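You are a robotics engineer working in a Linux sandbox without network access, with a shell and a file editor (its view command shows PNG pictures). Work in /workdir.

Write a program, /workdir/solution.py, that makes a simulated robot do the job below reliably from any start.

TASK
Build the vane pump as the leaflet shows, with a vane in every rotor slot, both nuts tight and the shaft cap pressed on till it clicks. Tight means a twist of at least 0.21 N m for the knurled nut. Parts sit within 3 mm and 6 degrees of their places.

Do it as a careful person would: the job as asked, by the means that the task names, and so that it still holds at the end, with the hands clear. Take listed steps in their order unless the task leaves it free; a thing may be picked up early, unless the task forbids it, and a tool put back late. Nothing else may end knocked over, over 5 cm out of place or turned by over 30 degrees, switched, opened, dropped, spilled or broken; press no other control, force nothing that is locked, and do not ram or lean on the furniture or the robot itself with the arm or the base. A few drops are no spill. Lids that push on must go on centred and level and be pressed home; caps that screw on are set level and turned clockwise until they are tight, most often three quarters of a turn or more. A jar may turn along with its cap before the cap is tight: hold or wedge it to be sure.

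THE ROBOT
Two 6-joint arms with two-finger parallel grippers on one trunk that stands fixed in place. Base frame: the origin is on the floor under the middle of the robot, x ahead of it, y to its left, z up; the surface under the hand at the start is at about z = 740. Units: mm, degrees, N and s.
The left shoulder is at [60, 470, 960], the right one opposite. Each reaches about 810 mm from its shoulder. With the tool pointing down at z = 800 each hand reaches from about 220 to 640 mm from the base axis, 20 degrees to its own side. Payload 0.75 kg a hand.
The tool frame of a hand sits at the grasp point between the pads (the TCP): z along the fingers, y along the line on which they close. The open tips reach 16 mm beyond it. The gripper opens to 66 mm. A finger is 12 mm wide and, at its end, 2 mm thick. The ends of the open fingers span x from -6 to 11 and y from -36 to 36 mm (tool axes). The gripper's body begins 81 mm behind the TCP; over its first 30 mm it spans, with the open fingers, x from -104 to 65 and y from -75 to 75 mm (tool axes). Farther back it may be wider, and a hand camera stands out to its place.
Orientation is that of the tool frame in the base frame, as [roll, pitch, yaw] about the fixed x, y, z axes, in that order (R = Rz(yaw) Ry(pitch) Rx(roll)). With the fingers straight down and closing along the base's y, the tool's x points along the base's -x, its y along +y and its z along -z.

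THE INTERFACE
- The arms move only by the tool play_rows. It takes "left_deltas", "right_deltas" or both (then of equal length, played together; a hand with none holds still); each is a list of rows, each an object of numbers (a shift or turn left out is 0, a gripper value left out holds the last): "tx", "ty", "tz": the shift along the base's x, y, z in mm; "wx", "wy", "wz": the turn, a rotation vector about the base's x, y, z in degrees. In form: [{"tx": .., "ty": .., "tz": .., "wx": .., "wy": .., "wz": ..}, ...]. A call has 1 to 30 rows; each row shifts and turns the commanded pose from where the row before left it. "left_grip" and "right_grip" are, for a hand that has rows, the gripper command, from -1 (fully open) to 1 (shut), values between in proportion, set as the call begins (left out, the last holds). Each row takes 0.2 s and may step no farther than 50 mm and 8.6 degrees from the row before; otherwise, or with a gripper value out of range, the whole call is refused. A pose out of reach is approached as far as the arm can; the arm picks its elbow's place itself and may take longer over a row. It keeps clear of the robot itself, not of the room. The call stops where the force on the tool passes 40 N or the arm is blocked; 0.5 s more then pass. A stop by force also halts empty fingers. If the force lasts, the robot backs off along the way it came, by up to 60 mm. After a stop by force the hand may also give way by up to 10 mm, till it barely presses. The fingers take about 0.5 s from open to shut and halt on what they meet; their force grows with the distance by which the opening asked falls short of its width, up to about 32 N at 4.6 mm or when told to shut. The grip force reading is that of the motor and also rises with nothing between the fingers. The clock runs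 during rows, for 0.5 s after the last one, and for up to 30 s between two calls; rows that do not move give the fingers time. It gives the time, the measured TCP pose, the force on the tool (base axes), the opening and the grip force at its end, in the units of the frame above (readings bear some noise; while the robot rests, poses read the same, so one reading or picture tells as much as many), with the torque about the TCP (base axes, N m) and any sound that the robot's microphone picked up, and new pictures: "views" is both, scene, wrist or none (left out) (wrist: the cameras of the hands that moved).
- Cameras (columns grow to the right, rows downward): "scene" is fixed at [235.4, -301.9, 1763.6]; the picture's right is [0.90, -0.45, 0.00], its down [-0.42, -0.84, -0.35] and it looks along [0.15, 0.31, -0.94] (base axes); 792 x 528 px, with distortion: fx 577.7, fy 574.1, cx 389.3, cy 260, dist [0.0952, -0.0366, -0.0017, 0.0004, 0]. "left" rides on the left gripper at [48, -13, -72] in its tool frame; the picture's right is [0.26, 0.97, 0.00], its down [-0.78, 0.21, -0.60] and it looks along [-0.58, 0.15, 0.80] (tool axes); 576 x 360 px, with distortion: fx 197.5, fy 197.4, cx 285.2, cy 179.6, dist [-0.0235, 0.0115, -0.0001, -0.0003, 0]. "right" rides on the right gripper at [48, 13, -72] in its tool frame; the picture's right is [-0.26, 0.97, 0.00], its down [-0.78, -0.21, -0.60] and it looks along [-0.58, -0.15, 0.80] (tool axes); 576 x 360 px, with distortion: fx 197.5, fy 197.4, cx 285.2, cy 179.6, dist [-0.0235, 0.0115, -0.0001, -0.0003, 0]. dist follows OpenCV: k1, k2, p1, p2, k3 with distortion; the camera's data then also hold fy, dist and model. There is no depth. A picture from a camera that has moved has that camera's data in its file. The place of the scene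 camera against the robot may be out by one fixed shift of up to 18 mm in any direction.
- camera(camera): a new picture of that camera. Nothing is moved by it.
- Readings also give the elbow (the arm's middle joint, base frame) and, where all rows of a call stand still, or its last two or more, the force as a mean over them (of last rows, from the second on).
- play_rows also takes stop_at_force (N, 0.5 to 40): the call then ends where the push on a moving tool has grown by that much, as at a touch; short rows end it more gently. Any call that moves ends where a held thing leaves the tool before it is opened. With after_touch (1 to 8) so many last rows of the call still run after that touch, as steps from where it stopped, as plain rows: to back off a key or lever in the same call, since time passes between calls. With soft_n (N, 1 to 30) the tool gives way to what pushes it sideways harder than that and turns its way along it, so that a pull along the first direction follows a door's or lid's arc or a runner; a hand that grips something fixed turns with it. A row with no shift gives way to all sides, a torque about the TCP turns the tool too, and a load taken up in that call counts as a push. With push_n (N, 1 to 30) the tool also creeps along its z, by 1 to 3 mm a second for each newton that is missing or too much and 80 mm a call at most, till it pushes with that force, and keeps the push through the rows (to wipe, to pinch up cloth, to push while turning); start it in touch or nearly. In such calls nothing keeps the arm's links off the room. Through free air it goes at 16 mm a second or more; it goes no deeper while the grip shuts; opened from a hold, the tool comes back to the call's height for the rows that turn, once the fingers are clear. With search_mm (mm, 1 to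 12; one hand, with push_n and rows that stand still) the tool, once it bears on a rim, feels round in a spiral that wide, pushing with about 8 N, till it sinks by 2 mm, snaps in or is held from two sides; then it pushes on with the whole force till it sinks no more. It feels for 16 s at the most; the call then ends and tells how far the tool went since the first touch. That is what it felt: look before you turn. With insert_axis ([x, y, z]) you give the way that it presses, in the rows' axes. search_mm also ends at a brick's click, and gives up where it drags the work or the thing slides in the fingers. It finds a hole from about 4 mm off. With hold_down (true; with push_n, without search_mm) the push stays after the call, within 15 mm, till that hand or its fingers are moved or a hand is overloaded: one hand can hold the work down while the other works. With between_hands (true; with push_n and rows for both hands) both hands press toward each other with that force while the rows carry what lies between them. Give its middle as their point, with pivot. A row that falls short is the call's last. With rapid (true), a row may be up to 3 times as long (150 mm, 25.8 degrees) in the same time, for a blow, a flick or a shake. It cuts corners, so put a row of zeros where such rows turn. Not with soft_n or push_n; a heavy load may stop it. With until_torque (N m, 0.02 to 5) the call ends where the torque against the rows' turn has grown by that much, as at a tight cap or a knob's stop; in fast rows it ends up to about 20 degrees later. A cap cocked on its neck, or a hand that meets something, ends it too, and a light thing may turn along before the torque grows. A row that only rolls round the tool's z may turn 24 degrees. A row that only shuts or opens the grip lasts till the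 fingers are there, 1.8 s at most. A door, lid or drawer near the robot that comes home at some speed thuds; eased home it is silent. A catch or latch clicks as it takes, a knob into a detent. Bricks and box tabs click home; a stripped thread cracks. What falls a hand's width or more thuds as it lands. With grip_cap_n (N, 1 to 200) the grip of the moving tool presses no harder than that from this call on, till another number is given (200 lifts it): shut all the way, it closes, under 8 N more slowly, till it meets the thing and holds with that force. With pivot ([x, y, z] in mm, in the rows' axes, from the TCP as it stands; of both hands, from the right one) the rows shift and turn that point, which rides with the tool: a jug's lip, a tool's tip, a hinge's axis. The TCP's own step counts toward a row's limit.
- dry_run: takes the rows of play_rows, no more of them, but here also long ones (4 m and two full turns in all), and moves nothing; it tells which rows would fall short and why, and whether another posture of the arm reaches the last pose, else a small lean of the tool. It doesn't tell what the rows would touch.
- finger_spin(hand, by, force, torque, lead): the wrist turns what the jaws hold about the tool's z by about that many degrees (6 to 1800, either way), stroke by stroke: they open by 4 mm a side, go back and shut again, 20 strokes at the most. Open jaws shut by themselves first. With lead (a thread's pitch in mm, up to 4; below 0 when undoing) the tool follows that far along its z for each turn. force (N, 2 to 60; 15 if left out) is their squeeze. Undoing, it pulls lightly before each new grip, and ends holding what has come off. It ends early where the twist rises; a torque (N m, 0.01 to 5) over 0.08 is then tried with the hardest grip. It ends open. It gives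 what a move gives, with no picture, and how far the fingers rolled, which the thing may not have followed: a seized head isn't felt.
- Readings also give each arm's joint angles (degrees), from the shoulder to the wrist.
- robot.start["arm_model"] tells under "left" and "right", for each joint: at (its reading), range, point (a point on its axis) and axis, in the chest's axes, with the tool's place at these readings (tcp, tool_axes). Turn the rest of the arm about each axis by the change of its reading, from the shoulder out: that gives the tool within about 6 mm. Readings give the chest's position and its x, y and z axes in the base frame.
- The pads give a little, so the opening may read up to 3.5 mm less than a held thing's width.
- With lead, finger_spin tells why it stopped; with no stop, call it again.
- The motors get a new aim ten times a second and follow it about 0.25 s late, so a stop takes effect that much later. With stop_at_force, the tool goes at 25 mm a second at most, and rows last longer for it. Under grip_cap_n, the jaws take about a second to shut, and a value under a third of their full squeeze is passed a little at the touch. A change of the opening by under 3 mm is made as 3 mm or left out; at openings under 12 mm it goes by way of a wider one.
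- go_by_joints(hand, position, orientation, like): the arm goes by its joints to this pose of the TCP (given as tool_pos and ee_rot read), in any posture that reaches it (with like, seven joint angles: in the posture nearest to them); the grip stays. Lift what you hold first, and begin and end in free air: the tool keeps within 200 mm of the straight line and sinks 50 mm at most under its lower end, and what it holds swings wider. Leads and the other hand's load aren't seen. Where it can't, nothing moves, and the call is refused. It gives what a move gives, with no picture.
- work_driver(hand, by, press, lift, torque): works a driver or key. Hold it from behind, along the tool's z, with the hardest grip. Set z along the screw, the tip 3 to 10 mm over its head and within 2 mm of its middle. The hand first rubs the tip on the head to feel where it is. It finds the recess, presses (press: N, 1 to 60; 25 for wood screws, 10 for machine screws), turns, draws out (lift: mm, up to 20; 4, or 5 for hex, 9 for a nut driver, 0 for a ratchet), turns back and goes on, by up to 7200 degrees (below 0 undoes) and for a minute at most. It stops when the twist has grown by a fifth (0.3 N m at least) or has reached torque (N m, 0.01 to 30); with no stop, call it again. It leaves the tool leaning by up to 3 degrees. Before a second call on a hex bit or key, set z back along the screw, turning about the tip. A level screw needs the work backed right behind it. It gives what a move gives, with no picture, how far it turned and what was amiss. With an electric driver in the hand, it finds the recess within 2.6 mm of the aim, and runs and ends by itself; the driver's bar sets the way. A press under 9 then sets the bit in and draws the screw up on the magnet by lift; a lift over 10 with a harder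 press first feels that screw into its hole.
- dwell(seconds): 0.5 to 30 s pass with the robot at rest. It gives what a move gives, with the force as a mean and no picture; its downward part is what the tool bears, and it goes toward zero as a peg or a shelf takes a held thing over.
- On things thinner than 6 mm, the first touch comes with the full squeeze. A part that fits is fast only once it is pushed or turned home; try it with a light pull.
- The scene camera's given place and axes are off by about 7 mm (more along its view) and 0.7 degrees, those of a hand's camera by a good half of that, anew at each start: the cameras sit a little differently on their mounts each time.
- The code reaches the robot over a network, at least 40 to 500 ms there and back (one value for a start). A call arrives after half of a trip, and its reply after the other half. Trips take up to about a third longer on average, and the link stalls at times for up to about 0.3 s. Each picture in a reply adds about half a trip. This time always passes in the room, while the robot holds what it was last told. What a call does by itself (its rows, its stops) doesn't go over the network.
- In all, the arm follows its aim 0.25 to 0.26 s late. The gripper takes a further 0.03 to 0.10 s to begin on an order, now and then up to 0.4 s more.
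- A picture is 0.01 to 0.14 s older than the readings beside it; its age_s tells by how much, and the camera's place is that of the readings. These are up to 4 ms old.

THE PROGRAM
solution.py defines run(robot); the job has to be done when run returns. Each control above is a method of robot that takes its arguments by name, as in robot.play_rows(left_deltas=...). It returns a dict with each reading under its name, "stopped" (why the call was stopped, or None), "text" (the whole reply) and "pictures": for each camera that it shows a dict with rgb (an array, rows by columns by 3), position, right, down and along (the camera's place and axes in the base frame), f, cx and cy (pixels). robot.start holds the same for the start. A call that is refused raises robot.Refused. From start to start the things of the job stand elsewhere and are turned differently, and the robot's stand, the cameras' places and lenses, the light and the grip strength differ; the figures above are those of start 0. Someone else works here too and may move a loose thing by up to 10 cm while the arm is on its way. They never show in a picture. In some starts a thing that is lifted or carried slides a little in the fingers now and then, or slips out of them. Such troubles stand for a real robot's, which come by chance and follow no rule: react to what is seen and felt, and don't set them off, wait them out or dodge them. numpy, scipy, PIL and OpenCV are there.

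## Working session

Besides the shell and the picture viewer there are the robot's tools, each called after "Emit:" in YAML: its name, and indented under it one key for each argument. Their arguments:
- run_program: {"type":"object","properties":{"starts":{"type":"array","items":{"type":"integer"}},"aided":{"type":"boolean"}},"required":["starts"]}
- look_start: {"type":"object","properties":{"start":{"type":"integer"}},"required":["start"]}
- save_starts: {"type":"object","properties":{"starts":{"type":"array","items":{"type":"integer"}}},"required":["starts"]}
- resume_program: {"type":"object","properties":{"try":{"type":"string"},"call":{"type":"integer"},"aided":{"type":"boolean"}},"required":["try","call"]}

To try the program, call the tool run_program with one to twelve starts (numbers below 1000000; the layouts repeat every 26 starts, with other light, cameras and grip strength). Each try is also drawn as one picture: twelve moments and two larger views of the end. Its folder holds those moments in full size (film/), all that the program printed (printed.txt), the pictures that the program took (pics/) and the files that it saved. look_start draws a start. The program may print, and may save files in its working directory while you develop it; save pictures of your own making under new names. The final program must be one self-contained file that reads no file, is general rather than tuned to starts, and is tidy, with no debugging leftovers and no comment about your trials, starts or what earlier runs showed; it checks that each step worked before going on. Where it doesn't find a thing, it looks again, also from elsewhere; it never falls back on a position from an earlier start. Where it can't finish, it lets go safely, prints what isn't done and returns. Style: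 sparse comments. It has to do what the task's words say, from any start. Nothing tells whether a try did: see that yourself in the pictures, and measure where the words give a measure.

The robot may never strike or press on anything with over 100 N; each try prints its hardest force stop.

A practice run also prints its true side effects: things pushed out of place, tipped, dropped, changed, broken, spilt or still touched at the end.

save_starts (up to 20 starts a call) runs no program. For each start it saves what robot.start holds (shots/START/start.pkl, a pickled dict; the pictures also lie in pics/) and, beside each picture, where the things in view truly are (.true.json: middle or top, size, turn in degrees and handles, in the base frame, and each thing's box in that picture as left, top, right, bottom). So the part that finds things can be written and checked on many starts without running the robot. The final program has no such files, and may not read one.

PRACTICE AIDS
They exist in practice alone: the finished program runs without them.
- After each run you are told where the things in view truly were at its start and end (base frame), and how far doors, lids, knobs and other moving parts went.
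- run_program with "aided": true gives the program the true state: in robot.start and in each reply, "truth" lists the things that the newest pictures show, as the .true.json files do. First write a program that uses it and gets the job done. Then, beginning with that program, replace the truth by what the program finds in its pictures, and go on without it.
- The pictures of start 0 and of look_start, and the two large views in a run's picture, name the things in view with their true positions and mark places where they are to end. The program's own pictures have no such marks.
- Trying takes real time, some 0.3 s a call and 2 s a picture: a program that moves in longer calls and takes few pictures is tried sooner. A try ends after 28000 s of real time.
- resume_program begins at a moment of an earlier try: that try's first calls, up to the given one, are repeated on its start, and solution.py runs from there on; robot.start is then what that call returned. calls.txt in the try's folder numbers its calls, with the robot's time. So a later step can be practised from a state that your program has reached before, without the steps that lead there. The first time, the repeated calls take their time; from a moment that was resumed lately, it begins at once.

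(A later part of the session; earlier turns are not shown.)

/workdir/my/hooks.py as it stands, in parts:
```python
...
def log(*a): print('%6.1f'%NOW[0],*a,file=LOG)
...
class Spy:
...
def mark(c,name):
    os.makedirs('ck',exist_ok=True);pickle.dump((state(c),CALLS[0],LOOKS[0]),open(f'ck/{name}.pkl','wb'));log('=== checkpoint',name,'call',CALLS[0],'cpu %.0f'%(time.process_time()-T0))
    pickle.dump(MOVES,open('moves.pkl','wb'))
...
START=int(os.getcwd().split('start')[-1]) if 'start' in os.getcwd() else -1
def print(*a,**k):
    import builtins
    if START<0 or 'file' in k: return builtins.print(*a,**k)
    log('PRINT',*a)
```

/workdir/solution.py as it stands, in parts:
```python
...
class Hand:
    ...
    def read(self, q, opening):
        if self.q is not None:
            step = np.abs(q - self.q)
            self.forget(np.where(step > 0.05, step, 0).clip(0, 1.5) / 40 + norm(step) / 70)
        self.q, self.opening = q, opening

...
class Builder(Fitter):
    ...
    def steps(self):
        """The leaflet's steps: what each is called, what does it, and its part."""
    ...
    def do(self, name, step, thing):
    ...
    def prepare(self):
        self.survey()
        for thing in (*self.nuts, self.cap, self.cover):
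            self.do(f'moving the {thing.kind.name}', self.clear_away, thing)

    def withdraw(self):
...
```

```bash
cd /workdir && cat src/k_build.py my/hooks.py; cat my/sum.sh my/lg.sh
```

```text
# ---------------------------------------------------------------- the pump, step by step

SWEEP = np.arange(0, 360, 10)
STROKES = range(-150, -20, 20)
NUT_SEAT, CAP_SEAT, PITCH, SLIP = 51.0, 62.0, 1.25, 840


class Builder(Fitter):
    def __init__(self, robot):
        super().__init__(robot)
        self.slots, self.slipped = None, collections.Counter()
        self.seats = {thing: Seat(self.base, flat(*at), entries, end) for thing, at, entries, end in (
            (self.pins[0], (*DOWELS[0], -12), (12,), 3),
            (self.pins[1], (*DOWELS[1], -12), (12,), 3),
            (self.bronze, (0, 0, 0), (61, 44), 0),
            (self.shaft, (0, 0, -22), (30, 17, 13), 4),
            (self.rotor, (0, 0, 8), (64, 22), 0),
            (self.ring, (0, 0, 8), (53, 36, 22), 0),
            (self.steel, (0, 0, 30), (42, 31, 14), 0),
            (self.cover, (0, 0, 38), (34, 23, 6), 0),
            (self.nuts[0], (*STUDS[0], STUD_TOP - 2), (2,), -1),
            (self.nuts[1], (*STUDS[1], STUD_TOP - 2), (2,), -1),
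            (self.cap, (0, 0, CAP_SEAT), (10,), 4))}

    def clear_away(self, thing):
        """Moves a loose part that would be out of reach behind the built-up pump."""
        stack = Body([(Shape().block(48, 29, 15, 0, 70), self.base.pose())])
        if thing.known and min(self.pick_costs(arm, thing, thing.pose(), hold, stack).min() + hold.price
                               for arm in self.arms.values() for hold in thing.kind.holds if hold.suits(UPRIGHT)) > 3:
            self.lay_handy(thing, self.seats[thing], self.places(thing, self.seats[thing]), True)

    def fit_part(self, thing):
        self.fit(thing, self.seats[thing])

    def fit_pin(self, pin):
        """A pin that no hand can take to the far hole changes hands in the near one."""
        if pin is self.pins[0] and pin.parent is self.tray and self.plan(pin, self.seats[pin]).cost > EASY:
            self.fit(pin, self.seats[self.pins[1]])
        self.fit_part(pin)

    def stroke(self, thing, axis, grips, angles, arms=None):
        """The easiest turn of a thing by the first of angles that suits: cost, arm, first grip, angle.

        grips are tool poses on the axis, by azimuth and tilt."""
        width, best = thing.kind.holds[0].width, (np.inf, None, None, 0)
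        for arm in arms or self.arms.values():
            cost = pose_costs(arm.name, axis @ grips, 35 * UP, 0, self.room(thing), width + 14, width) + grips[..., 2, 0].clip(0)
            roll = inverse(arm.name, axis @ grips)[..., [3, 5]]
            for k, angle in enumerate(angles):
                steps = [int(np.sign(angle)) * n for n in range(int(abs(angle) / 10 + 0.9) + 1)]
                total = np.max([np.roll(cost, -n, 0) for n in steps], 0) + 0.15 * k
                jumps = np.nan_to_num(np.abs(np.diff([np.roll(roll, -n, 0) for n in steps], axis=0))).max((0, -1), initial=0)
                total += np.where(jumps < 45, (jumps / 45) ** 2, np.inf)
                i = np.unravel_index(total.argmin(), total.shape)
                best = min(best, (total[i], arm, grips[i], angle), key=lambda b: b[0])
        return best

    def wind(self, arm, axis, start, angle, free=False, step=8.0, **options):
        """Takes the tool from the pose start round a vertical axis."""
        n = int(abs(angle) / step) + 1
        path = inverse(arm.name, np.array([axis @ flat(yaw=angle * k / n) @ inv(axis) @ start for k in range(1, n + 1)]))
        if np.isnan(path).any():
            raise Trouble(f'the {arm.name} hand cannot make the turn')
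        return arm.follow(path, free, **options)

    def take_hold(self, thing, axis, grip, angle, arm, width):
        """Brings the open fingers round a thing that is to be turned, and returns the hands that watch."""
        self.travel(arm, raised(axis.pose() @ grip, 26))
        eyes = self.watch(arm, xf(axis.pose() @ grip, PINCH), [axis.pose() @ flat(yaw=angle * k) @ grip for k in (0.5, 0, 1)])
        self.look([arm], self.base)
        arm.line(axis.pose() @ grip, 7, wait=2, **arm.fingers(width + 14))
        self.look([arm], self.base)
        arm.trim(axis.pose() @ grip, across=1.3, height=2)
        return eyes

    def rotor_yaw(self):
        return wrap(yaw_of(self.rotor.M), 60)

    def turn_rotor(self, yaw):
        """Turns the rotor, by the top of its shaft, to a yaw within the play that both have."""
        axis, width, way = Seat(self.base, flat()), SHAFT.holds[0].width, np.sign(yaw - self.rotor_yaw())
        _, arm, grip, angle = self.stroke(self.shaft, axis.pose(), pinches(SWEEP, 60), [20 * way])
        if not arm:
            raise Trouble('no hand can turn the shaft')
        eyes = self.take_hold(self.shaft, axis, grip, angle, arm, width)
        arm.grip(0, 4)
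        for _ in range(5 * arm.spans(width)):
            self.wind(arm, axis.pose(), arm.pose(), np.clip(yaw - self.rotor_yaw() + 2 * way, -7, 7))
            self.rotor.doubt((0.1, 0.1, 0, 0, 0, 4))
            self.look(eyes, self.base)
            log('   rotor %.1f' % self.rotor_yaw(), '%.2f' % self.rotor.score, true_of('slotted rotor', self.rotor.middle()))
            if (yaw - self.rotor_yaw()) * way < 1.5:
                self.wind(arm, axis.pose(), arm.pose(), -2.5 * way)
                break
        self.release(arm, width + 12)
        arm.line(raised(arm.pose(), 30), 8)

    def slot(self, k, yaw=0.0):
        """The seat of a vane, which may enter leaning so that the fingers miss the shaft and the studs."""
        R = rz(60 * k + yaw)
        roomy = abs(wrap(yaw_of(self.rotor.M) + 60 * k, 180)) < 30
        ways = [(abs(side) / 15 + out / 35 + abs(spin) / 15 + 0.3 * (end > 13), R @ (side, out, spin), end)
                for side, out, spin in grid((0, 6, -6), (0, 7, 14, 21)[:3 + roomy], (0, 4, -4))
                for end in (13, 17.5) if end > 13 or not side and out < 8 * roomy + 1]
        return Seat(self.rotor, frame(R @ (16.6 if roomy else 16.1, 0, 0), R), (22,), 13, R @ (0.25, 0, 0), ways=ways)

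    def share_slots(self):
        """Gives each vane the slot that it is most easily taken to."""
        costs = np.zeros((6, 6))
        for k in range(6):
            places = self.places(self.vanes[0], self.slot(k))
            costs[:, k] = [min(self.plan(vane, self.slot(k), places).cost, 4) for vane in self.vanes]
        log(costs.round(1))
        self.slots = dict(zip(self.vanes, linear_sum_assignment(costs)[1]))

    def handiest_yaw(self, vane):
        """The rotor's yaw at which the vane's slot is easiest to get at; None if the present one will do."""
        @functools.cache
        def cost(yaw):
            seat = self.slot(self.slots[vane], 0 if yaw is None else yaw - self.rotor_yaw())
            return min(c.min() + hold.price for (_, hold), c in self.places(vane, seat).items()) + 0.6 * (yaw is not None)

        return min((None, 0, 7, -7), key=cost) if cost(None) > 2 else None

    def fit_vane(self, vane):
        if not self.slots:
            self.share_slots()
        yaw = self.handiest_yaw(vane)
        if yaw is not None:
            self.turn_rotor(yaw)
        self.fit(vane, self.slot(self.slots[vane]))

    def square_rotor(self, rotor):
        for _ in range(2):
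            rotor.doubt((0.1, 0.1, 0, 0, 0, 2))
            self.look_at(rotor.middle(), 120, self.base)
            log('   rotor %.1f' % self.rotor_yaw(), true_of('slotted rotor', self.rotor.middle()))
            if abs(self.rotor_yaw()) < 3.5:
                return
            self.turn_rotor(0)

    def start_nut(self, nut):
        """Sets a nut on the tip of its stud and gives it the first turn."""
        arm, seat = self.fetch(nut, self.seats[nut])
        _, _, grip, angle = self.stroke(nut, seat.pose(), np.array([[flat(yaw=a) @ inv(nut.M)] for a in SWEEP]), STROKES, [arm])
        if angle:
            seat = seat.turned(grip @ nut.M)
        eyes = self.line_up(arm, seat, [seat.pose() @ flat(yaw=angle * k) @ inv(nut.M) for k in (0.5, 1)])
        self.lower(seat, eyes)
        self.wind(arm, seat.pose(), self.above(arm, seat, 0), angle, push=2)
        self.let_go(seat, eyes)

    def tighten(self, nut):
        """Runs a nut down its stud, stroke by stroke, until it is so tight that the fingers keep slipping on it."""
        axis, hold = Seat(self.base, flat(*nut.M[:2, 3])), NUT.holds[0]
        _, arm, grip, widest = self.stroke(nut, axis.pose(NUT_SEAT), pinches(SWEEP, hold.height + 0.5), STROKES)
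        if not arm:
            raise Trouble('no hand can turn the nut')
        log('stroke', arm.name, widest)
        eyes = self.take_hold(nut, axis, raised(grip, nut.M[2, 3]), widest, arm, hold.width)
        easy, lead = [0.5] * 3, np.zeros(3)
        for k in range(int(3500 / -widest) + 14):
            angle, pivot = max(widest, -70) if self.slipped[nut] else widest, shifted(axis.pose(), lead)
            reply = self.wind(arm, pivot, raised(pivot, nut.M[2, 3]) @ grip, angle, push=2.0 * (nut.M[2, 3] > STUD_TOP - 3),
                              wait=3, **arm.fingers(0))
            if not arm.spans(hold.width):
                raise Trouble('the fingers have lost the nut')
            # On a tight nut the wrist bears more twist and trails its aim.
            short = delta(axis.pose() @ flat(yaw=angle) @ grip, arm.pose())[5]
            effort = short / 1.6 + reply[arm.name + '_moment'][2] / 0.2
            nut.M[2, 3] = max(nut.M[2, 3] + PITCH * angle / 360, NUT_SEAT)
            if nut.M[2, 3] > NUT_SEAT + 1.5:
                easy.append(effort)
            elif nut.M[2, 3] == NUT_SEAT or effort > np.median(easy) + 0.8:
                self.slipped[nut] -= angle
            log('   NUT', k, 'z %.1f' % nut.M[2, 3], 'o %.1f' % arm.hand.opening, 'short %.1f' % short, 'effort %.1f' % effort, self.slipped[nut], S(lead), S(reply[arm.name + '_force'], 0), true_of('knurled nut', nut.middle()))
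            if self.slipped[nut] >= SLIP:
                break
            self.wind(arm, pivot, raised(pivot, nut.M[2, 3]) @ flat(yaw=angle) @ grip, -angle, wait=3,
                      **arm.fingers(hold.width + 14))
            miss = xf(arm.pose(), PINCH) - xf(axis.pose(nut.M[2, 3]) @ grip, PINCH)
            lead = np.clip(lead - 0.5 * miss, -5, 5)
            if k % 4 == 1:
                self.gauge(nut, eyes)
        self.release(arm, hold.width + 14)
        arm.line(raised(arm.pose(), 40), 8)
        self.gauge(nut, eyes)
        if self.slipped[nut] < SLIP or nut.score < 0.35:
            raise Trouble('the nut is not tight')

    def gauge(self, nut, eyes):
        """Sees how far down its stud a nut is."""
        nut.doubt((0.1, 0.1, 0.9, 0.2, 0.2, 0))
        self.look(eyes, self.base)
        log('      seen %.1f' % nut.M[2, 3], '%.2f' % nut.score, true_of('knurled nut', nut.middle()))
        if nut.M[2, 3] > NUT_SEAT + 2:
            self.slipped[nut] = 0

    def fit_nut(self, nut):
        if nut.parent is not self.base or nut in self.begun:
            self.start_nut(nut)
        self.tighten(nut)

    def fit_cap(self, cap):
        """Sets the cap on the shaft and presses it down till it clicks."""
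        if self.clicked and cap.parent is self.base and self.seats[cap].holds(cap):
            return
        arm, seat = self.fetch(cap, self.seats[cap])
        eyes = self.line_up(arm, seat)
        self.clicked = False
        self.lower(seat, eyes)
        for push in (5, 9, 13, 17, 22, 27):
            if not self.clicked:
                self.see_load(eyes, self.base, jolt=3)
                log('   CAP', push, S(seat.offset(cap)))
                arm.line(self.above(arm, seat, 0), 2, free=False, push=push)
        self.let_go(seat, eyes)
        if not self.clicked:
            raise Trouble('the cap has not clicked')

    def steps(self):
        """The leaflet's steps: what each is called, what does it, and its part."""
        return ([(f'fitting dowel pin {k + 1}', self.fit_pin, pin) for k, pin in enumerate(self.pins)]
                + [(f'fitting the {t.kind.name}', self.fit_part, t) for t in (self.bronze, self.shaft, self.rotor, self.ring)]
                + [(f'fitting vane {k + 1}', self.fit_vane, vane) for k, vane in enumerate(self.vanes)]
                + [('squaring the rotor', self.square_rotor, self.rotor)]
                + [(f'fitting the {t.kind.name}', self.fit_part, t) for t in (self.steel, self.cover)]
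                + [(f'tightening nut {k + 1}', self.fit_nut, nut) for k, nut in enumerate(self.nuts)]
                + [('pressing the cap on', self.fit_cap, self.cap)])

    def do(self, name, step, thing):
        for attempt in range(6):
            try:
                if attempt:
                    self.recover(thing)
                return step(thing)
            except Lost:
                raise
            except (Trouble, self.robot.Refused) as trouble:
                print(f'{name}: {trouble}')
        raise Trouble(f'{name}: given up')

    def prepare(self):
        self.survey()
        for thing in (*self.nuts, self.cap, self.cover):
            self.do(f'moving the {thing.kind.name}', self.clear_away, thing)

    def withdraw(self):
        for arm in self.arms.values():
            try:
                self.free_hand(arm)
                self.go_home(arm)
            except (Trouble, self.robot.Refused) as trouble:
                print(trouble)


def run(robot):
    builder = Builder(robot)
    steps = builder.steps()
    try:
        builder.prepare()
        while steps:
            builder.do(*steps[0])
            steps.pop(0)
    except (Trouble, robot.Refused) as trouble:
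        print(trouble)
    builder.withdraw()
    print('Not done: ' + ', '.join(name for name, _, _ in steps) if steps else 'The pump is built.')
# dev instrumentation, appended after the sources
exec(open('/workdir/my/tools.py').read())
import traceback,copy
LOG=open('log.txt','w',buffering=1)
def S(v,n=1): return '['+' '.join(('%.*f'%(n,x)).replace('-0.0','0').replace('.0','') if n==1 else '%.*f'%(n,x) for x in v)+']'
def log(*a): print('%6.1f'%NOW[0],*a,file=LOG)
NOW=[0.];CALLS=[0];LOOKS=[0];TRUTH=[None];MOVES=[];T0=time.process_time()
class Spy:
    def __init__(s,robot): s._r=robot;s.start=robot.start;s.Refused=robot.Refused
    def __getattr__(s,name):
        f=getattr(s._r,name)
        def call(**k):
            r=f(**k);CALLS[0]+=1;NOW[0]=r.get('time',NOW[0])
            if r.get('truth'): TRUTH[0]=r['truth']
            if r.get('stopped'): log('STOPPED',name,r['stopped'])
            for l in r.get('text','').split('\n'):
                if l.strip() and not l.startswith(('time:','left_','right_','chest ','truth','picture')) and 'allow a turn' not in l: log('TEXT',l[:260])
            return r
        return call
_follow=Arm.follow
def follow(s,path,free=True,push=0.0,**o):
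    o['push']=push
    q0=s.hand.q.copy();a0=s.aim.copy();err=s.hand.error().copy();lag=s.lag.copy();r=_follow(s,path,free,**o)
    goal=forward(s.name,np.array(path[-1]));d=delta(goal,forward(s.name,s.hand.q+err))
    MOVES.append((s.name,free,s.weight,q0,a0,np.array(path)-err,s.aim.copy(),s.hand.q.copy(),lag,r['stopped']))
    log(' mv',s.name[0],len(path),('' if free else 'c')+(' p%g'%o['push'] if o.get('push') else ''),S(goal[:3,3],0),'miss',S(d[:3]),'%.1f'%norm(d[3:]),'Fz %.0f'%r[s.name+'_force'][2])
    return r
Arm.follow=follow
_grip=Arm.grip
def grip(s,w,*a,**k):
    p=s.pose();r=_grip(s,w,*a,**k);log(' grip',s.name[0],w,'->',r,S(delta(p,s.pose())[:3]));return r
Arm.grip=grip
_snap=Cell.snap
def snap(c,*arms):
    r=_snap(c,*arms);c._pics=r;return r
Cell.snap=snap
def nm(t): return t.kind.name.split()[-1 if t.kind in (PIN,BASE,RING) else 0][:6]
def draw(c,arm,name,text=''):
    v=c.views[arm];w=c.world;cam=arm.hand.camera
    S=w.sights(v,cam,[t for t in w.known() if t is not c.leaflet])
    im=overlay(v,[si.project(w.relative(cam,t)[0])[0] for t,si in S.items()],size=1152,centre=v.size/2,half=288,dot=3,gamma=.75)[216:936]
    cv2.putText(im,name+' '+text,(4,20),0,.7,(0,0,0),4);cv2.putText(im,name+' '+text,(4,20),0,.7,(255,255,255),1)
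    os.makedirs('ov',exist_ok=True);cv2.imwrite(f'ov/{name}.jpg',im[:,:,::-1],[1,88])
def state(c):
    r,v,p=c.robot,c.views,getattr(c,'_pics',None);c.robot,c.views,c._pics=None,{},None
    try: return dumps(c)
    finally: c.robot,c.views,c._pics=r,v,p
import io
class _P(pickle.Pickler):
    def persistent_id(s,o):
        if isinstance(o,Kind): return 'K'+o.name
        if isinstance(o,Hold): return [('H',k.name,k.holds.index(o)) for k in globals().values() if isinstance(k,Kind) and o in k.holds][0]
        if isinstance(o,type) and o.__name__ in globals() and globals()[o.__name__] is o and o.__name__ not in ('Rotation',): return 'C'+o.__name__
    def reducer_override(s,o):
        if type(o).__name__ in globals() and globals()[type(o).__name__] is type(o) and not isinstance(o,(type,Kind)) and hasattr(o,'__dict__'): return (object.__new__,(type(o),),o.__dict__)
        return NotImplemented
class _U(pickle.Unpickler):
    def persistent_load(s,i):
        if i[0]=='H': return s.persistent_load('K'+i[1]).holds[i[2]]
        return globals()[i[1:]] if i[0]=='C' else [k for k in globals().values() if isinstance(k,Kind) and k.name==i[1:]][0]
def dumps(o):
    f=io.BytesIO();_P(f).dump(o);return f.getvalue()
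def loads(b): return _U(io.BytesIO(b)).load()
_fit=Cell.fit_view
def fit_view(c,arm,*a,**k):
    if not getattr(c,'_fresh',0): return _fit(c,arm,*a,**k)
    p=arm.pose();r=_fit(c,arm,*a,**k)
    c._note.append(f'{arm.name[0]}{S(delta(p,arm.pose())[:3])}');return r
Cell.fit_view=fit_view
_look=Cell.look
def look(c,arms,*focus,**k):
    LOOKS[0]+=1;n=LOOKS[0];c._note=[];c._fresh=0;st=state(c);c._fresh=1;t0=time.process_time()
    seen=_look(c,arms,*focus,**k);c._fresh=0
    os.makedirs('st',exist_ok=True)
    pickle.dump((st,{a.name:({**p,'rgb':cv2.imencode('.png',p['rgb'])[1]},a.hand.q,a.hand.opening) for a,p in c._pics.items()},TRUTH[0],[c.world.things.index(t) for t in focus]),open(f'st/{n:03d}.pkl','wb'))
    show=list(dict.fromkeys([t.root() for t in focus]+list(focus)+[a.load for a in c.arms.values() if a.load]))
    log('look',n,' '.join(c._note),' '.join('%s:%.2f/%d'%(nm(t),t.score,t.size) for t in show),*['held %s t%.1f inB %s'%(S(a.load.M[:3,3]),tilt_of(a.load.pose()),S(local_delta(c.base.pose(),a.load.pose())[[0,1,2,5]])) for a in c.arms.values() if a.load])
    for a in arms: draw(c,a,f'{n:03d}{a.name[0]}')
    return seen
Cell.look=look
def mark(c,name):
    os.makedirs('ck',exist_ok=True);pickle.dump((state(c),CALLS[0],LOOKS[0]),open(f'ck/{name}.pkl','wb'));log('=== checkpoint',name,'call',CALLS[0],'cpu %.0f'%(time.process_time()-T0))
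    pickle.dump(MOVES,open('moves.pkl','wb'))
def restore(path,robot):
    st,CALLS[0],LOOKS[0]=pickle.load(open(path,'rb'));c=loads(st);c.robot=robot;return c
def true_of(name,near):
    name={'vane':'pump vane','rotor':'slotted rotor','shaft':'pump shaft','nut':'knurled nut','cap':'shaft cap','cover':'pump cover','bronze plate':'bronze wear plate','steel plate':'steel port plate'}.get(name,name)
    T=[t for t in TRUTH[0] or [] if t['name']==name]
    if not T: return '-'
    t=min(T,key=lambda t:norm(np.array(t['centre'])-near));return 'TRUE %s yaw %d tilt %d'%(S(t['centre'],0),t['yaw'],t['tilt'])
START=int(os.getcwd().split('start')[-1]) if 'start' in os.getcwd() else -1

def print(*a,**k):
    import builtins
    if START<0 or 'file' in k: return builtins.print(*a,**k)
    log('PRINT',*a)
#!/bin/bash
# sum.sh run [start]: the events of a dev run
for d in /workdir/runs/$1_start${2:-*}; do echo "## ${d##*/}"; grep -h "PRINT\|FAILED\|STOPPED\|heard\|checkpoint\|Error" $d/log.txt | sed 's/=== checkpoint //; s/ call [0-9]* cpu [0-9]*//; s/ \+/ /g; s/Traceback.*//; s/PRINT [^:]*: the/!/; s/STOPPED play_rows stopped in row [0-9]* /STOP/; s/; the commanded.*//; s/(the re.*//;s/TEXT //' | cut -c1-${W:-90} | head -${N:-45} | tr '\n' ';' | sed 's/\.[0-9] / /g; s/; /;/g'; echo; done
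#!/bin/bash
# lg.sh rundir t0 t1 [grep -v pattern]
awk -v a=$2 -v b=$3 '$1+0>=a && $1+0<=b' /workdir/runs/$1/log.txt | grep -v "${4:-^$}" | cut -c1-${W:-150} | sed 's/  */ /g'
```

```bash
cd /workdir && cat > my/build.sh <<'E'
#!/bin/bash
# build.sh [experiment file]: dev build with hooks; no argument: the clean program
cd /workdir
if [ -z "$1" ]; then cat src/*.py | grep -v '^ *log(' > solution.py; else cat src/*.py my/hooks.py "$1" > solution.py; fi
python -c "import ast;ast.parse(open('/workdir/solution.py').read())"
E
cat > my/x4.py <<'E'
def todo(c,names=None,first=0):
    for i,(name,step,thing) in enumerate(c.steps()):
        if i>=first and (names is None or i in names):
            try: c.do(name,step,thing)
            except Exception:
                log('FAILED',name,traceback.format_exc());mark(c,'s%02d'%i);return
            mark(c,'s%02d'%i)
PLAN={}
def run(robot):
    c=Builder(Spy(robot))
    try:
        c.prepare();mark(c,'survey');todo(c,PLAN.get(START));c.withdraw()
    except Exception: log(traceback.format_exc())
    mark(c,'end')
E
my/build.sh my/x4.py; df -h /workdir | tail -1; du -sh runs; ls runs | tail -30 | tr '\n' ' '; python - <<'E'
import json,glob
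for s in range(26):
    f=glob.glob(f'/workdir/shots/{s}/*scene*.true.json') or glob.glob(f'/workdir/shots/{s}/*/*scene*.true.json')
    T=json.load(open(f[0]))
    T=T if isinstance(T,list) else T.get('things',T)
    if s==0: print([t['name'] for t in T])
    break
E
```

```text
/dev/vda        252G   11G   71G  14% /
9.1G	runs
020_start12 020_start13 020_start6 020_start9 021_start6 022_start12 023_start0 024_start26 024_start28 024_start30 024_start39 024_start40 024_start49 026_start0 026_start28 027_start0 027_start28 028_start19 029_start123 029_start30 030_start108 030_start111 030_start117 030_start121 030_start28 030_start39 031_start117 032_start117 033_start130 033_start133 ['bronze wear plate', 'cam ring', 'steel port plate', 'pump cover', 'dowel pin', 'dowel pin', 'pump shaft', 'slotted rotor', 'pump vane', 'pump vane', 'pump vane', 'pump vane', 'pump vane', 'pump vane', 'knurled nut', 'knurled nut']
```

Emit:
run_program:
  starts: [132,134,137,140]
  aided: true

```text
start 132: the program ran to its end; ended at 1301 s after 624 calls; force stops 0; side effects: none; picture: runs/034_start132/film.png
truly, at the start (base frame, mm): bronze wear plate middle [429.0, 317.0, 762.0], turned -81.0 degrees; cam ring middle [564.0, 521.0, 759.0], turned 153.0 degrees; steel port plate middle [532.0, 334.0, 762.0], turned -81.0 degrees; pump cover middle [331.0, 256.0, 749.0], turned -138.0 degrees; dowel pin middle [645.0, -143.0, 778.0], turned -124.0 degrees; dowel pin middle [623.0, -176.0, 778.0], turned -124.0 degrees; pump shaft middle [595.0, -218.0, 791.0], turned -124.0 degrees; slotted rotor middle [551.0, -273.0, 777.0], turned -124.0 degrees; pump vane middle [577.0, -97.0, 770.0], turned -34.0 degrees; pump vane middle [557.0, -127.0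, 770.0], turned -34.0 degrees; pump vane middle [537.0, -157.0, 770.0], turned -34.0 degrees; pump vane middle [517.0, -187.0, 770.0], turned -34.0 degrees; pump vane middle [497.0, -217.0, 770.0], turned -34.0 degrees; pump vane middle [477.0, -247.0, 770.0], turned -34.0 degrees; knurled nut middle [309.0, 3.0, 751.0], turned 109.0 degrees; knurled nut middle [273.0, 69.0, 751.0], turned 62.0 degrees
truly, at the end (base frame, mm): bronze wear plate middle [480.0, 100.0, 806.0], turned -90.0 degrees; cam ring middle [480.0, 100.0, 821.0], turned 90.0 degrees; steel port plate middle [532.0, 334.0, 762.0], turned -81.0 degrees; pump cover middle [331.0, 256.0, 749.0], turned -138.0 degrees; dowel pin middle [493.0, 135.0, 818.0], turned -87.0 degrees; dowel pin middle [467.0, 65.0, 818.0], turned -128.0 degrees; pump shaft middle [480.0, 100.0, 827.0], turned -147.0 degrees; slotted rotor middle [480.0, 100.0, 821.0], turned -86.0 degrees; pump vane middle [466.0, 107.0, 821.0], turned -26.0 degrees; pump vane middle [466.0, 91.0, 821.0], turned 34.0 degrees; pump vane middle [481.0, 84.0, 821.0], turned -86.0 degrees; pump vane middle [478.0, 119.0, 821.0], turned 95.0 degrees; pump vane middle [493.0, 109.0, 821.0], turned 34.0 degrees; knurled nut middle [309.0, 3.0, 751.0], turned 109.0 degrees; knurled nut middle [273.0, 69.0, 751.0], turned 62.0 degrees; shaft cap middle [355.0, 161.0, 748.0], turned -154.0 degrees

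start 134: the program ran to its end; ended at 1538 s after 944 calls; force stops 0; side effects: none; picture: runs/034_start134/film.png
truly, at the start (base frame, mm): bronze wear plate middle [516.0, 200.0, 762.0], turned -97.0 degrees; cam ring middle [407.0, 115.0, 751.0], turned 24.0 degrees; steel port plate middle [620.0, 188.0, 762.0], turned -97.0 degrees; pump cover middle [658.0, 385.0, 758.0], turned -159.0 degrees; dowel pin middle [604.0, -185.0, 778.0], turned -89.0 degrees; dowel pin middle [605.0, -225.0, 778.0], turned -89.0 degrees; pump shaft middle [605.0, -275.0, 791.0], turned -89.0 degrees; slotted rotor middle [600.0, -345.0, 777.0], turned -89.0 degrees; pump vane middle [522.0, -186.0, 770.0], turned 1.0 degrees; pump vane middle [523.0, -222.0, 770.0], turned 1.0 degrees; pump vane middle [523.0, -258.0, 770.0], turned 1.0 degrees; pump vane middle [524.0, -294.0, 770.0], turned 1.0 degrees; pump vane middle [524.0, -330.0, 770.0], turned 1.0 degrees; pump vane middle [525.0, -366.0, 770.0], turned 1.0 degrees; knurled nut middle [385.0, -79.0, 751.0], turned -137.0 degrees; knurled nut middle [509.0, 69.0, 751.0], turned 136.0 degrees
truly, at the end (base frame, mm): bronze wear plate middle [530.0, -50.0, 806.0], turned -90.0 degrees; cam ring middle [530.0, -50.0, 821.0], turned -90.0 degrees; steel port plate middle [620.0, 188.0, 762.0], turned -97.0 degrees; pump cover middle [658.0, 385.0, 758.0], turned -160.0 degrees; pump shaft middle [529.0, -50.0, 827.0], turned -89.0 degrees; pump vane middle [288.0, -110.0, 751.0], turned 61.0 degrees; pump vane middle [524.0, -294.0, 770.0], turned 1.0 degrees; pump vane middle [524.0, -330.0, 770.0], turned 1.0 degrees; pump vane middle [525.0, -366.0, 770.0], turned 1.0 degrees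; knurled nut middle [385.0, -79.0, 751.0], turned -137.0 degrees; knurled nut middle [509.0, 69.0, 751.0], turned 136.0 degrees; shaft cap middle [457.0, -441.0, 748.0], turned -106.0 degrees; pump parts holder middle [565.0, -276.0, 753.0], turned -89.0 degrees; ribbed board middle [575.0, 259.0, 749.0], turned -97.0 degrees

start 137: the program ran to its end; ended at 2176 s after 949 calls; force stops 0; side effects: none; picture: runs/034_start137/film.png
truly, at the start (base frame, mm): bronze wear plate middle [511.0, 165.0, 762.0], turned -66.0 degrees; cam ring middle [397.0, 318.0, 760.0], turned -135.0 degrees; steel port plate middle [606.0, 208.0, 762.0], turned -66.0 degrees; pump cover middle [334.0, 138.0, 749.0], turned 91.0 degrees; dowel pin middle [635.0, -181.0, 778.0], turned -102.0 degrees; dowel pin middle [627.0, -220.0, 778.0], turned -102.0 degrees; pump shaft middle [617.0, -269.0, 791.0], turned -102.0 degrees; slotted rotor middle [597.0, -337.0, 777.0], turned -102.0 degrees; pump vane middle [555.0, -165.0, 770.0], turned -12.0 degrees; pump vane middle [548.0, -200.0, 770.0], turned -12.0 degrees; pump vane middle [540.0, -235.0, 770.0], turned -12.0 degrees; pump vane middle [533.0, -271.0, 770.0], turned -12.0 degrees; pump vane middle [526.0, -306.0, 770.0], turned -12.0 degrees; pump vane middle [519.0, -341.0, 770.0], turned -12.0 degrees; knurled nut middle [306.0, -218.0, 751.0], turned 46.0 degrees; knurled nut middle [298.0, -382.0, 751.0], turned 74.0 degrees
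truly, at the end (base frame, mm): bronze wear plate middle [480.0, -50.0, 806.0], turned -90.0 degrees; cam ring middle [480.0, -50.0, 821.0], turned -90.0 degrees; steel port plate middle [480.0, -50.0, 836.0], turned -90.0 degrees; pump cover middle [480.0, -50.0, 849.0], turned 90.0 degrees; knurled nut middle [467.0, -15.0, 865.0], turned 99.0 degrees; knurled nut middle [493.0, -85.0, 865.0], turned -145.0 degrees; shaft cap middle [480.0, -50.0, 872.0], turned 57.0 degrees; ribbed board middle [532.0, 246.0, 749.0], turned -66.0 degrees; pump parts holder middle [578.0, -261.0, 753.0], turned -102.0 degrees

start 140: the program ran to its end; ended at 1819 s after 936 calls; force stops 0; side effects: none; picture: runs/034_start140/film.png
truly, at the start (base frame, mm): bronze wear plate middle [486.0, 145.0, 762.0], turned -72.0 degrees; cam ring middle [356.0, 298.0, 756.0], turned -96.0 degrees; steel port plate middle [585.0, 177.0, 762.0], turned -72.0 degrees; pump cover middle [488.0, 306.0, 767.0], turned -138.0 degrees; dowel pin middle [559.0, -254.0, 778.0], turned -71.0 degrees; dowel pin middle [571.0, -292.0, 778.0], turned -71.0 degrees; pump shaft middle [588.0, -340.0, 791.0], turned -71.0 degrees; slotted rotor middle [605.0, -408.0, 777.0], turned -71.0 degrees; pump vane middle [481.0, -281.0, 770.0], turned 19.0 degrees; pump vane middle [493.0, -315.0, 770.0], turned 19.0 degrees; pump vane middle [504.0, -349.0, 770.0], turned 19.0 degrees; pump vane middle [516.0, -383.0, 770.0], turned 19.0 degrees; pump vane middle [527.0, -417.0, 770.0], turned 19.0 degrees; pump vane middle [539.0, -451.0, 770.0], turned 19.0 degrees; knurled nut middle [354.0, -70.0, 751.0], turned 175.0 degrees; knurled nut middle [340.0, -330.0, 751.0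], turned -8.0 degrees
truly, at the end (base frame, mm): bronze wear plate middle [480.0, -100.0, 806.0], turned -90.0 degrees; cam ring middle [480.0, -100.0, 821.0], turned 90.0 degrees; steel port plate middle [480.0, -100.0, 836.0], turned -90.0 degrees; pump cover middle [480.0, -100.0, 849.0], turned 90.0 degrees; knurled nut middle [467.0, -65.0, 865.0], turned -150.0 degrees; knurled nut middle [493.0, -135.0, 865.0], turned 104.0 degrees; shaft cap middle [480.0, -100.0, 872.0], turned 148.0 degrees; pump parts holder middle [550.0, -352.0, 753.0], turned -71.0 degrees; ribbed board middle [516.0, 223.0, 749.0], turned -72.0 degrees
```

```bash
cd /workdir; my/sum.sh 034
```

```text
## 034_start132
 43 survey;189 s00;263 s01;342 s02;434 s03;533 s04;639 s05;742 s06;807 s07;869 s08;984 s09;1102 s10;1218 ! vane is not on its seat;1235 ! vane is not where it was;1251 ! vane is not where it was;1265 ! vane is not where it was;1278 ! vane is not where it was;1292 ! vane is not where it was;1292 FAILED fitting vane 6 ;1292 s11;1301 end;
## 034_start134
 56 survey;121 s00;170 s01;342 s02;418 s03;557 s04;716 s05;812 s06;877 s07;994 ! fingers missed the vane;1099 ! fingers missed the vane;1205 ! fingers missed the vane;1315 ! fingers missed the vane;1419 ! fingers missed the vane;1528 ! fingers missed the vane;1528 FAILED fitting vane 3 ;1528 s08;1537 end;
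## 034_start137
 51 survey;132 s00;193 s01;308 s02;399 s03;493 s04;740 s05;821 s06;888 s07;962 s08;1023 s09;1156 s10;1227 s11;1227 s12;1326 s13;1410 s14;1733 s15;2099 s16;2157 heard: snap;2163 s17;2176 end;
## 034_start140
 40 survey;95 s00;142 s01;256 s02;323 s03;387 s04;513 s05;596 s06;698 s07;755 s08;817 s09;881 s10;945 s11;945 s12;977 STOP(left hand): the held thing left the tool;978 ! steel plate has slipped from the fingers;1084 s13;1157 s14;1448 s15;1750 s16;1803 heard: snap;1808 s17;1819 end;
```

```bash
cd /workdir && my/lg.sh 034_start132 1150 1255 'allow' | cut -c1-170; echo; my/lg.sh 034_start134 877 1030 | cut -c1-150
```

```text
1150.0 mv r 6 [320 -118 812] miss [0.7 0.6 0.2] 0.1 Fz -6
1151.1 look 207 r[-0.1 0 0.1] vane:0.85/26
1154.8 mv r 12 [300 -400 1000] miss [0.4 -0.2 2.5] 0.7 Fz -0
1159.5 mv l 18 [317 -99 825] miss [-5.2 -0.1 -1.4] 0.6 Fz 3
1161.5 look 208 l[0.7 -0.2 1.4] vane:0.78/24
1164.0 mv l 5 [320 -121 786] miss [0.5 0.1 1.3] 0.2 Fz 2
1165.1 look 209 l[-0.3 0.3 0.6] vane:0.72/32
1166.8 mv l 2 [320 -122 783] miss [0.8 1.1 -1.3] 0.2 Fz 3
1168.2 mv l 1 [320 -122 782] miss [-1.1 -1.3 0] 0.3 Fz 3
1169.2 mv l 1 [320 -122 782] miss [-1.2 0.4 -1.5] 0.2 Fz 1
1170.6 mv l 1 [320 -122 783] miss [-0.5 0 0.1] 0.2 Fz 2
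1172.0 mv l 2 c [320 -122 776] miss [0.2 0.2 0.6] 0.4 Fz 3
1173.0 look 210 l[-0.3 0.1 -0.1] vane:0.79/33
1175.0 grip l 0 -> 3.4 [-0.4 -0.1 -0.3]
1176.0 look 211 l[0 0 0] vane:0.73/24 held [15.8 0.3 30.1] t1.4 inB [221.1 -158.6 -63.5 -169.5]
1178.5 mv l 6 [319 -121 814] miss [0.9 0.1 -2] 0.3 Fz -4
1179.5 look 212 l[0 0 0] vane:0.82/24 held [15.7 0.3 30.2] t1.5 inB [221.5 -157.6 -25.2 -169.6]
1183.5 mv l 11 [507 88 893] miss [-0.9 -0.8 -0.2] 0.1 Fz 3
1184.8 look 213 l[0.2 -0.9 -1.1] body:0.65/111 rotor:0.80/134 vane:0.73/24 held [15.4 0.5 30.6] t13.6 inB [11 19.7 54.4 -115.1]
1189.9 mv r 18 [506 -43 876] miss [-1.9 0.2 -3.9] 0.6 Fz 2
1191.9 look 214 l[-0.1 0 -0.2] r[-1.5 -0.4 -1.2] body:0.62/218 rotor:0.75/158 vane:0.66/34 held [15.9 0.4 29.7] t13.2 inB [10.1 19 53.8 -114.8]
1194.0 mv l 2 [504 90 875] miss [0.3 -1.9 1] 0.1 Fz 2
1195.0 look 215 l[0.1 0 0.1] r[-0.2 0 -0.1] body:0.62/249 rotor:0.74/162 vane:0.69/18 held [15.3 1.6 30.9] t13.7 inB [8.7 17.4 40.5 -111.9]
1197.2 mv l 3 [502 91 869] miss [0.2 -1.5 -0.2] 0.2 Fz -2
1198.2 look 216 l[0.3 -0.1 0.2] r[0 0 -0.1] body:0.57/252 rotor:0.74/160 vane:0.50/12 held [14.8 1.6 31.4] t12.7 inB [8.9 14.9 33.7 -115.1]
1200.1 mv l 1 [502 91 868] miss [0 0.2 1.8] 0.6 Fz -0
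1201.1 look 217 l[-0.3 -0.2 -0.2] r[0 0 -0.1] body:0.60/282 rotor:0.74/157 vane:0.62/9 held [14.6 1.6 31.2] t12.5 inB [6.9 14.3 34.6 -114.1]
1204.2 mv l 7 c [503 90 865] miss [-0.7 0.6 -2.8] 0.4 Fz 1
1205.2 look 218 l[0 0.2 0] r[0 0 -0.1] body:0.60/290 rotor:0.74/160 vane:0.00/0 held [14.6 1.6 31.2] t15.0 inB [5.8 13.2 27.3 -114]
1205.2 off [1.4 -0.5 19.4 0.3 -0.5 0.1]
1208.1 mv l 6 c [503 90 858] miss [0.9 0.6 -0.8] 0.3 Fz 2
1209.1 look 219 l[0.1 0 0] r[0 0 -0.1] body:0.60/263 rotor:0.70/167 vane:0.00/0 held [14.6 1.6 31.2] t14.4 inB [6.1 15.3 22.5 -113.9]
1209.1 off [-0.6 -1.2 14.6 -0.1 0.1 0.6]
1212.3 grip l 8.7 -> 8.7 [0.5 0 0.6]
1214.2 mv l 4 [504 91 889] miss [0 -0.6 -1.2] 0.3 Fz -5
1215.2 look 220 l[0.2 -0.2 -0.1] r[0.2 0.1 0] body:0.63/259 vane:0.00/0
1215.2 seated [0 0 0 0 0 0] 0.00 TRUE [494 93 821] yaw 154 tilt 0
1217.8 mv l 6 [484 108 920] miss [0.1 -0.2 -1] 0.2 Fz -0
1218.9 look 221 l[0.3 -0.2 -0.4] body:0.68/172
1218.9 PRINT fitting vane 6: the vane is not on its seat
1221.9 grip r 30.3 -> 30.4 [0 -0.2 -0.2]
1224.3 mv l 6 [498 113 913] miss [1.3 -0.3 1.1] 0.1 Fz 2
1225.4 look 222 l[-0.5 -0.3 -1.4] body:0.74/144 rotor:0.84/100
1225.4 in 0.0 0.51
1225.4 in 4.0 0.56
1225.4 in 8.0 0.59
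1225.4 in 12.0 0.62
1225.4 in 16.0 0.64
1226.7 look 223 l[-0.1 0 0] body:0.74/143 vane:0.44/13
1226.7 direct 1.7 detour 2.0
1234.0 mv l 7 [484 103 914] miss [0 0 -1.3] 0.1 Fz -0
1235.0 look 224 l[0.1 -0.7 0.4] body:0.62/177 vane:0.00/0
1235.0 PRINT fitting vane 6: the vane is not where it was
1238.0 grip r 38.4 -> 38.4 [0 -0.1 0]
1240.6 mv l 7 [497 113 913] miss [0.7 -0.6 1.8] 0.4 Fz -1
1241.7 look 225 l[-0.4 -0.2 -1.5] body:0.74/142 rotor:0.84/99
1241.7 in 0.0 0.50
1241.7 in 4.0 0.56
1241.7 in 8.0 0.58
1241.7 in 12.0 0.62
1241.7 in 16.0 0.63
1243.0 look 226 l[-0.1 0 0] body:0.75/142 vane:0.44/13
1243.0 direct 1.8 detour 2.0
1250.5 mv l 7 [484 103 914] miss [0.5 0.5 -0.1] 0.3 Fz -1
1251.5 look 227 l[0.3 -0.8 0] body:0.62/174 vane:0.00/0
1251.5 PRINT fitting vane 6: the vane is not where it was
1254.3 mv l 7 [497 113 913] miss [-0.6 -0.3 1.1] 0.3 Fz -3

 877.1 look 181 r[0.2 -0.2 -0.6] l[0.1 0.1 0.4] body:0.65/211 vane:0.00/0
 877.1 seated [0 0 0 0 0 0] 0.00 TRUE [543 -57 821] yaw -28 tilt 0
 877.1 flush right [1 1 1 1 1 1 1 1 1 1 0] [1 1 1 0 0 0 0 0 0 0 0]
 877.1 === checkpoint s07 call 476 cpu 102
 877.1 direct 4.7 detour 1.5
 884.0 mv r 15 [502 -260 846] miss [0.2 1.3 -0.3] 0.3 Fz -2
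 885.0 look 182 r[-1.4 0.6 -0.8] tray:0.85/219 vane:0.75/14
 887.5 mv r 5 [513 -260 803] miss [-1.4 0.6 -1.8] 0.3 Fz 1
 888.4 look 183 r[-0.9 -0.1 -0.8] tray:0.78/274 vane:0.60/20
 889.6 mv r 1 [513 -260 800] miss [1.1 0.1 -0.1] 0.4 Fz 1
 890.7 mv r 1 [513 -260 800] miss [1.4 0.2 0.2] 0.5 Fz 2
 891.6 mv r 1 [513 -260 800] miss [1 0 -0.1] 0.4 Fz 1
 893.0 mv r 2 c [513 -260 791] miss [-0.2 0.5 -0.5] 0.2 Fz 3
 893.9 look 184 r[-0.4 0 -0.1] tray:0.77/290 vane:0.59/21
 895.9 grip r 0 -> 3.5 [0 -0.3 -0.2]
 896.8 look 185 r[-0.3 -0.1 -0.1] vane:0.72/11 held [5.8 -0.1 31.1] t0.5 inB [206 -9.4 -46.4 90.3]
 899.3 mv r 6 [512 -260 830] miss [-0.5 1.1 1] 0.5 Fz -5
 900.2 look 186 r[0.4 -0.1 0.4] vane:0.80/18 held [5 -0.3 31.4] t1.6 inB [205.3 -8 -4.5 90.4]
 905.6 mv l 20 [300 400 1000] miss [-0.5 0.5 1.2] 0.3 Fz 1
 908.4 mv r 9 [280 -120 807] miss [-0.6 2.1 1.8] 0.5 Fz -4
 909.3 look 187 r[0 0 0] vane:0.86/18 held [4.9 -0.3 31.4] t1.2 inB [65.4 -241.7 -27.1 151]
 912.0 mv r 8 [280 -120 780] miss [-1.4 0 -2.8] 0.2 Fz 2
 913.0 mv r 1 c [280 -120 775] miss [-1.5 -0.5 -2.8] 0.4 Fz 2
 914.2 mv r 1 c [280 -120 770] miss [-0.5 0.7 1.2] 0.2 Fz 11
 915.1 mv r 1 c [280 -120 768] miss [-0.1 1.4 3.2] 0.3 Fz 15
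 917.6 grip r 22.2 -> 22.5 [1.8 0.5 0.9]
 919.8 mv r 6 [282 -117 815] miss [0.1 0.7 0.9] 0.2 Fz -4
 920.8 look 188 r[-0.1 -0.4 -0.4] vane:0.74/24
 924.4 mv r 12 [300 -400 1000] miss [-1.3 1.7 1.8] 0.8 Fz 0
 929.2 TEXT left hand out of reach, approached as far as the arm can: row 20 (row 20: the arm would meet the robot's body; short by 11.0 mm and 1.0 de
 930.2 mv l 19 [248 -100 814] miss [8.6 4.7 2.7] 0.9 Fz 5
 932.1 look 189 l[-1.4 -4.6 6.5] vane:0.86/31
 933.7 TEXT left hand out of reach, approached as far as the arm can: row 3 (row 3: the arm would meet the robot's body; short by 10.0 mm and 0.0 degr
 934.9 mv l 5 [275 -114 785] miss [-20.1 11.3 38.7] 0.8 Fz 5
 935.8 look 190 l[-0.2 0 0.6] vane:0.85/32
 937.1 TEXT left hand out of reach, approached as far as the arm can: row 2 (row 2: the arm would meet the robot's body; short by 4.0 mm and 0.0 degre
 938.1 mv l 17 [275 -114 782] miss [-19.9 8.9 42.2] 1.2 Fz 4
 939.2 TEXT left hand out of reach, approached as far as the arm can: row 2 (row 2: the arm would meet the robot's body; short by 7.0 mm and 0.0 degre
 940.2 mv l 8 [275 -114 782] miss [-19.3 7.8 42.3] 1.4 Fz 4
 941.4 TEXT left hand out of reach, approached as far as the arm can: row 2 (row 2: the arm would meet the robot's body; short by 7.0 mm and 0.0 degre
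 942.4 mv l 8 [275 -114 782] miss [-19.6 6.7 42.4] 1.7 Fz 4
 943.5 TEXT left hand out of reach, approached as far as the arm can: row 2 (row 2: the arm would meet the robot's body; short by 6.0 mm and 0.0 degre
 944.5 mv l 8 [275 -114 782] miss [-19.5 5.3 42.3] 2.0 Fz 5
 945.7 TEXT left hand out of reach, approached as far as the arm can: row 2 (row 2: the arm would meet the robot's body; short by 6.0 mm and 0.0 degre
 946.6 mv l 11 c [275 -114 774] miss [-19 2.9 51] 2.4 Fz 5
 947.6 look 191 l[-0.5 -0.6 0.8] vane:0.84/33
 949.0 TEXT left hand out of reach, approached as far as the arm can: row 2 (row 2: the arm would meet the robot's body; short by 6.0 mm and 0.0 degre
 949.9 mv l 10 c [275 -114 773] miss [-19.5 1.2 52.7] 3.3 Fz 4
 951.1 TEXT left hand out of reach, approached as far as the arm can: row 2 (row 2: the arm would meet the robot's body; short by 7.0 mm and 0.0 degre
 952.0 mv l 10 c [275 -114 773] miss [-19 -1.1 52.7] 3.4 Fz 5
 953.2 TEXT left hand out of reach, approached as far as the arm can: row 2 (row 2: the arm would meet the robot's body; short by 3.0 mm and 0.0 degre
 954.1 mv l 11 c [275 -114 788] miss [-18.7 -3.3 37.4] 3.7 Fz 5
 955.1 look 192 l[-0.1 -0.2 0.8] vane:0.87/33
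 956.5 TEXT left hand out of reach, approached as far as the arm can: row 2 (row 2: the arm would meet the robot's body; short by 3.0 mm and 0.0 degre
 957.4 mv l 17 [276 -114 782] miss [-18.6 -4.8 44.2] 4.3 Fz 4
 958.5 TEXT left hand out of reach, approached as far as the arm can: row 2 (row 2: the arm would meet the robot's body; short by 5.0 mm and 0.0 degre
 959.5 mv l 9 [276 -114 782] miss [-17.9 -5.9 43.9] 4.4 Fz 5
 960.7 TEXT left hand out of reach, approached as far as the arm can: row 2 (row 2: the arm would meet the robot's body; short by 6.0 mm and 1.0 degre
 961.7 mv l 8 [276 -114 782] miss [-17 -7.3 44] 4.4 Fz 5
 962.9 TEXT left hand out of reach, approached as far as the arm can: row 2 (row 2: the arm would meet the robot's body; short by 6.0 mm and 1.0 degre
 963.9 mv l 8 [276 -114 782] miss [-16.5 -8.2 44.3] 4.5 Fz 6
 965.0 TEXT left hand out of reach, approached as far as the arm can: row 2 (row 2: the arm would meet the robot's body; short by 5.0 mm and 0.0 degre
 966.0 mv l 12 c [276 -114 774] miss [-16.1 -8.9 53.2] 4.8 Fz 4
 966.9 look 193 l[-0.4 -0.5 0.9] vane:0.83/35
 968.4 TEXT left hand out of reach, approached as far as the arm can: row 2 (row 2: the arm would meet the robot's body; short by 7.0 mm and 1.0 degre
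 969.3 mv l 10 c [276 -114 773] miss [-16.2 -10.4 55.3] 5.1 Fz 4
 970.5 TEXT left hand out of reach, approached as far as the arm can: row 2 (row 2: the arm would meet the robot's body; short by 6.0 mm and 0.0 degre
 971.4 mv l 10 c [276 -114 773] miss [-15.9 -11.6 54.7] 5.3 Fz 6
 972.5 TEXT left hand out of reach, approached as far as the arm can: row 2 (row 2: the arm would meet the robot's body; short by 5.0 mm and 1.0 degre
 973.5 mv l 11 c [276 -114 788] miss [-15.7 -12.4 38.4] 5.4 Fz 5
 974.5 look 194 l[-0.1 -0.2 0.8] vane:0.81/35
 976.0 TEXT left hand out of reach, approached as far as the arm can: row 3 (row 3: the arm would meet the robot's body; short by 3.0 mm and 1.0 degre
 977.0 mv l 17 [276 -114 782] miss [-15.3 -14.2 45.4] 5.8 Fz 4
 978.2 TEXT left hand out of reach, approached as far as the arm can: row 2 (row 2: the arm would meet the robot's body; short by 5.0 mm and 1.0 degre
 979.1 mv l 9 [276 -114 782] miss [-13.7 -14.1 43.4] 5.6 Fz 3
 980.3 TEXT left hand out of reach, approached as far as the arm can: row 2 (row 2: the arm would meet the robot's body; short by 8.0 mm and 1.0 degre
 981.2 mv l 8 [276 -114 782] miss [-13.5 -14.3 42.9] 5.6 Fz 2
 982.4 TEXT left hand out of reach, approached as far as the arm can: row 2 (row 2: the arm would meet the robot's body; short by 7.0 mm and 1.0 degre
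 983.3 mv l 8 [276 -114 782] miss [-13.4 -14.4 43] 5.7 Fz 3
 984.3 TEXT left hand out of reach, approached as far as the arm can: row 1 (row 1: the arm would meet the robot's body; short by 4.0 mm and 0.0 degre
 985.2 mv l 12 c [276 -114 774] miss [-13.3 -14.6 51.8] 5.9 Fz 2
 986.2 look 195 l[-0.2 -0.2 0.4] vane:0.78/36
 987.5 TEXT left hand out of reach, approached as far as the arm can: row 2 (row 2: the arm would meet the robot's body; short by 8.0 mm and 1.0 degre
 988.4 mv l 10 c [276 -114 773] miss [-13.3 -15.4 53.8] 6.3 Fz 1
 989.6 TEXT left hand out of reach, approached as far as the arm can: row 2 (row 2: the arm would meet the robot's body; short by 8.0 mm and 1.0 degre
 990.5 mv l 10 c [276 -114 773] miss [-12.9 -15.9 53.9] 6.7 Fz 2
 991.7 TEXT left hand out of reach, approached as far as the arm can: row 2 (row 2: the arm would meet the robot's body; short by 6.0 mm and 1.0 degre
 992.7 mv l 11 c [276 -114 788] miss [-12.7 -15.4 37.8] 6.8 Fz 2
 994.0 grip l 29.6 -> 30.0 [0 -0.2 0.2]
 994.0 PRINT fitting vane 3: the fingers missed the vane
 997.3 grip l 38.0 -> 37.9 [0.2 0.1 0.1]
 999.8 grip r 30.5 -> 30.5 [0.3 0.1 -0.6]
1004.7 mv l 19 [300 400 1000] miss [2.5 -0.2 0] 0.4 Fz 2
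1007.6 mv r 10 [284 -159 916] miss [-0.8 0 -3.4] 0.5 Fz 1
1008.6 look 196 r[0 0 0] 
1008.6 try [280 -118 752] 0.75
1011.2 mv r 3 [289 -136 853] miss [0.6 0.6 -0.3] 0.3 Fz 2
1012.1 look 197 r[0 0 0] 
1016.9 mv r 17 [316 -95 846] miss [0.6 1.4 -1] 0.3 Fz 1
1017.9 look 198 r[0 0 0] 
1017.9 fits 20/0.82/t1/-2 5/0.38/t100/1 1/0.13/t112/-6 0/0.29/t69/2 -2/0.21/t69/-3
1021.5 mv r 1 [323 -91 853] miss [-0.3 0.4 -1] 0.3 Fz 0
1022.4 look 199 r[0.1 0 0.1] vane:0.94/19
1022.4 direct 1.9 detour 1.9
```

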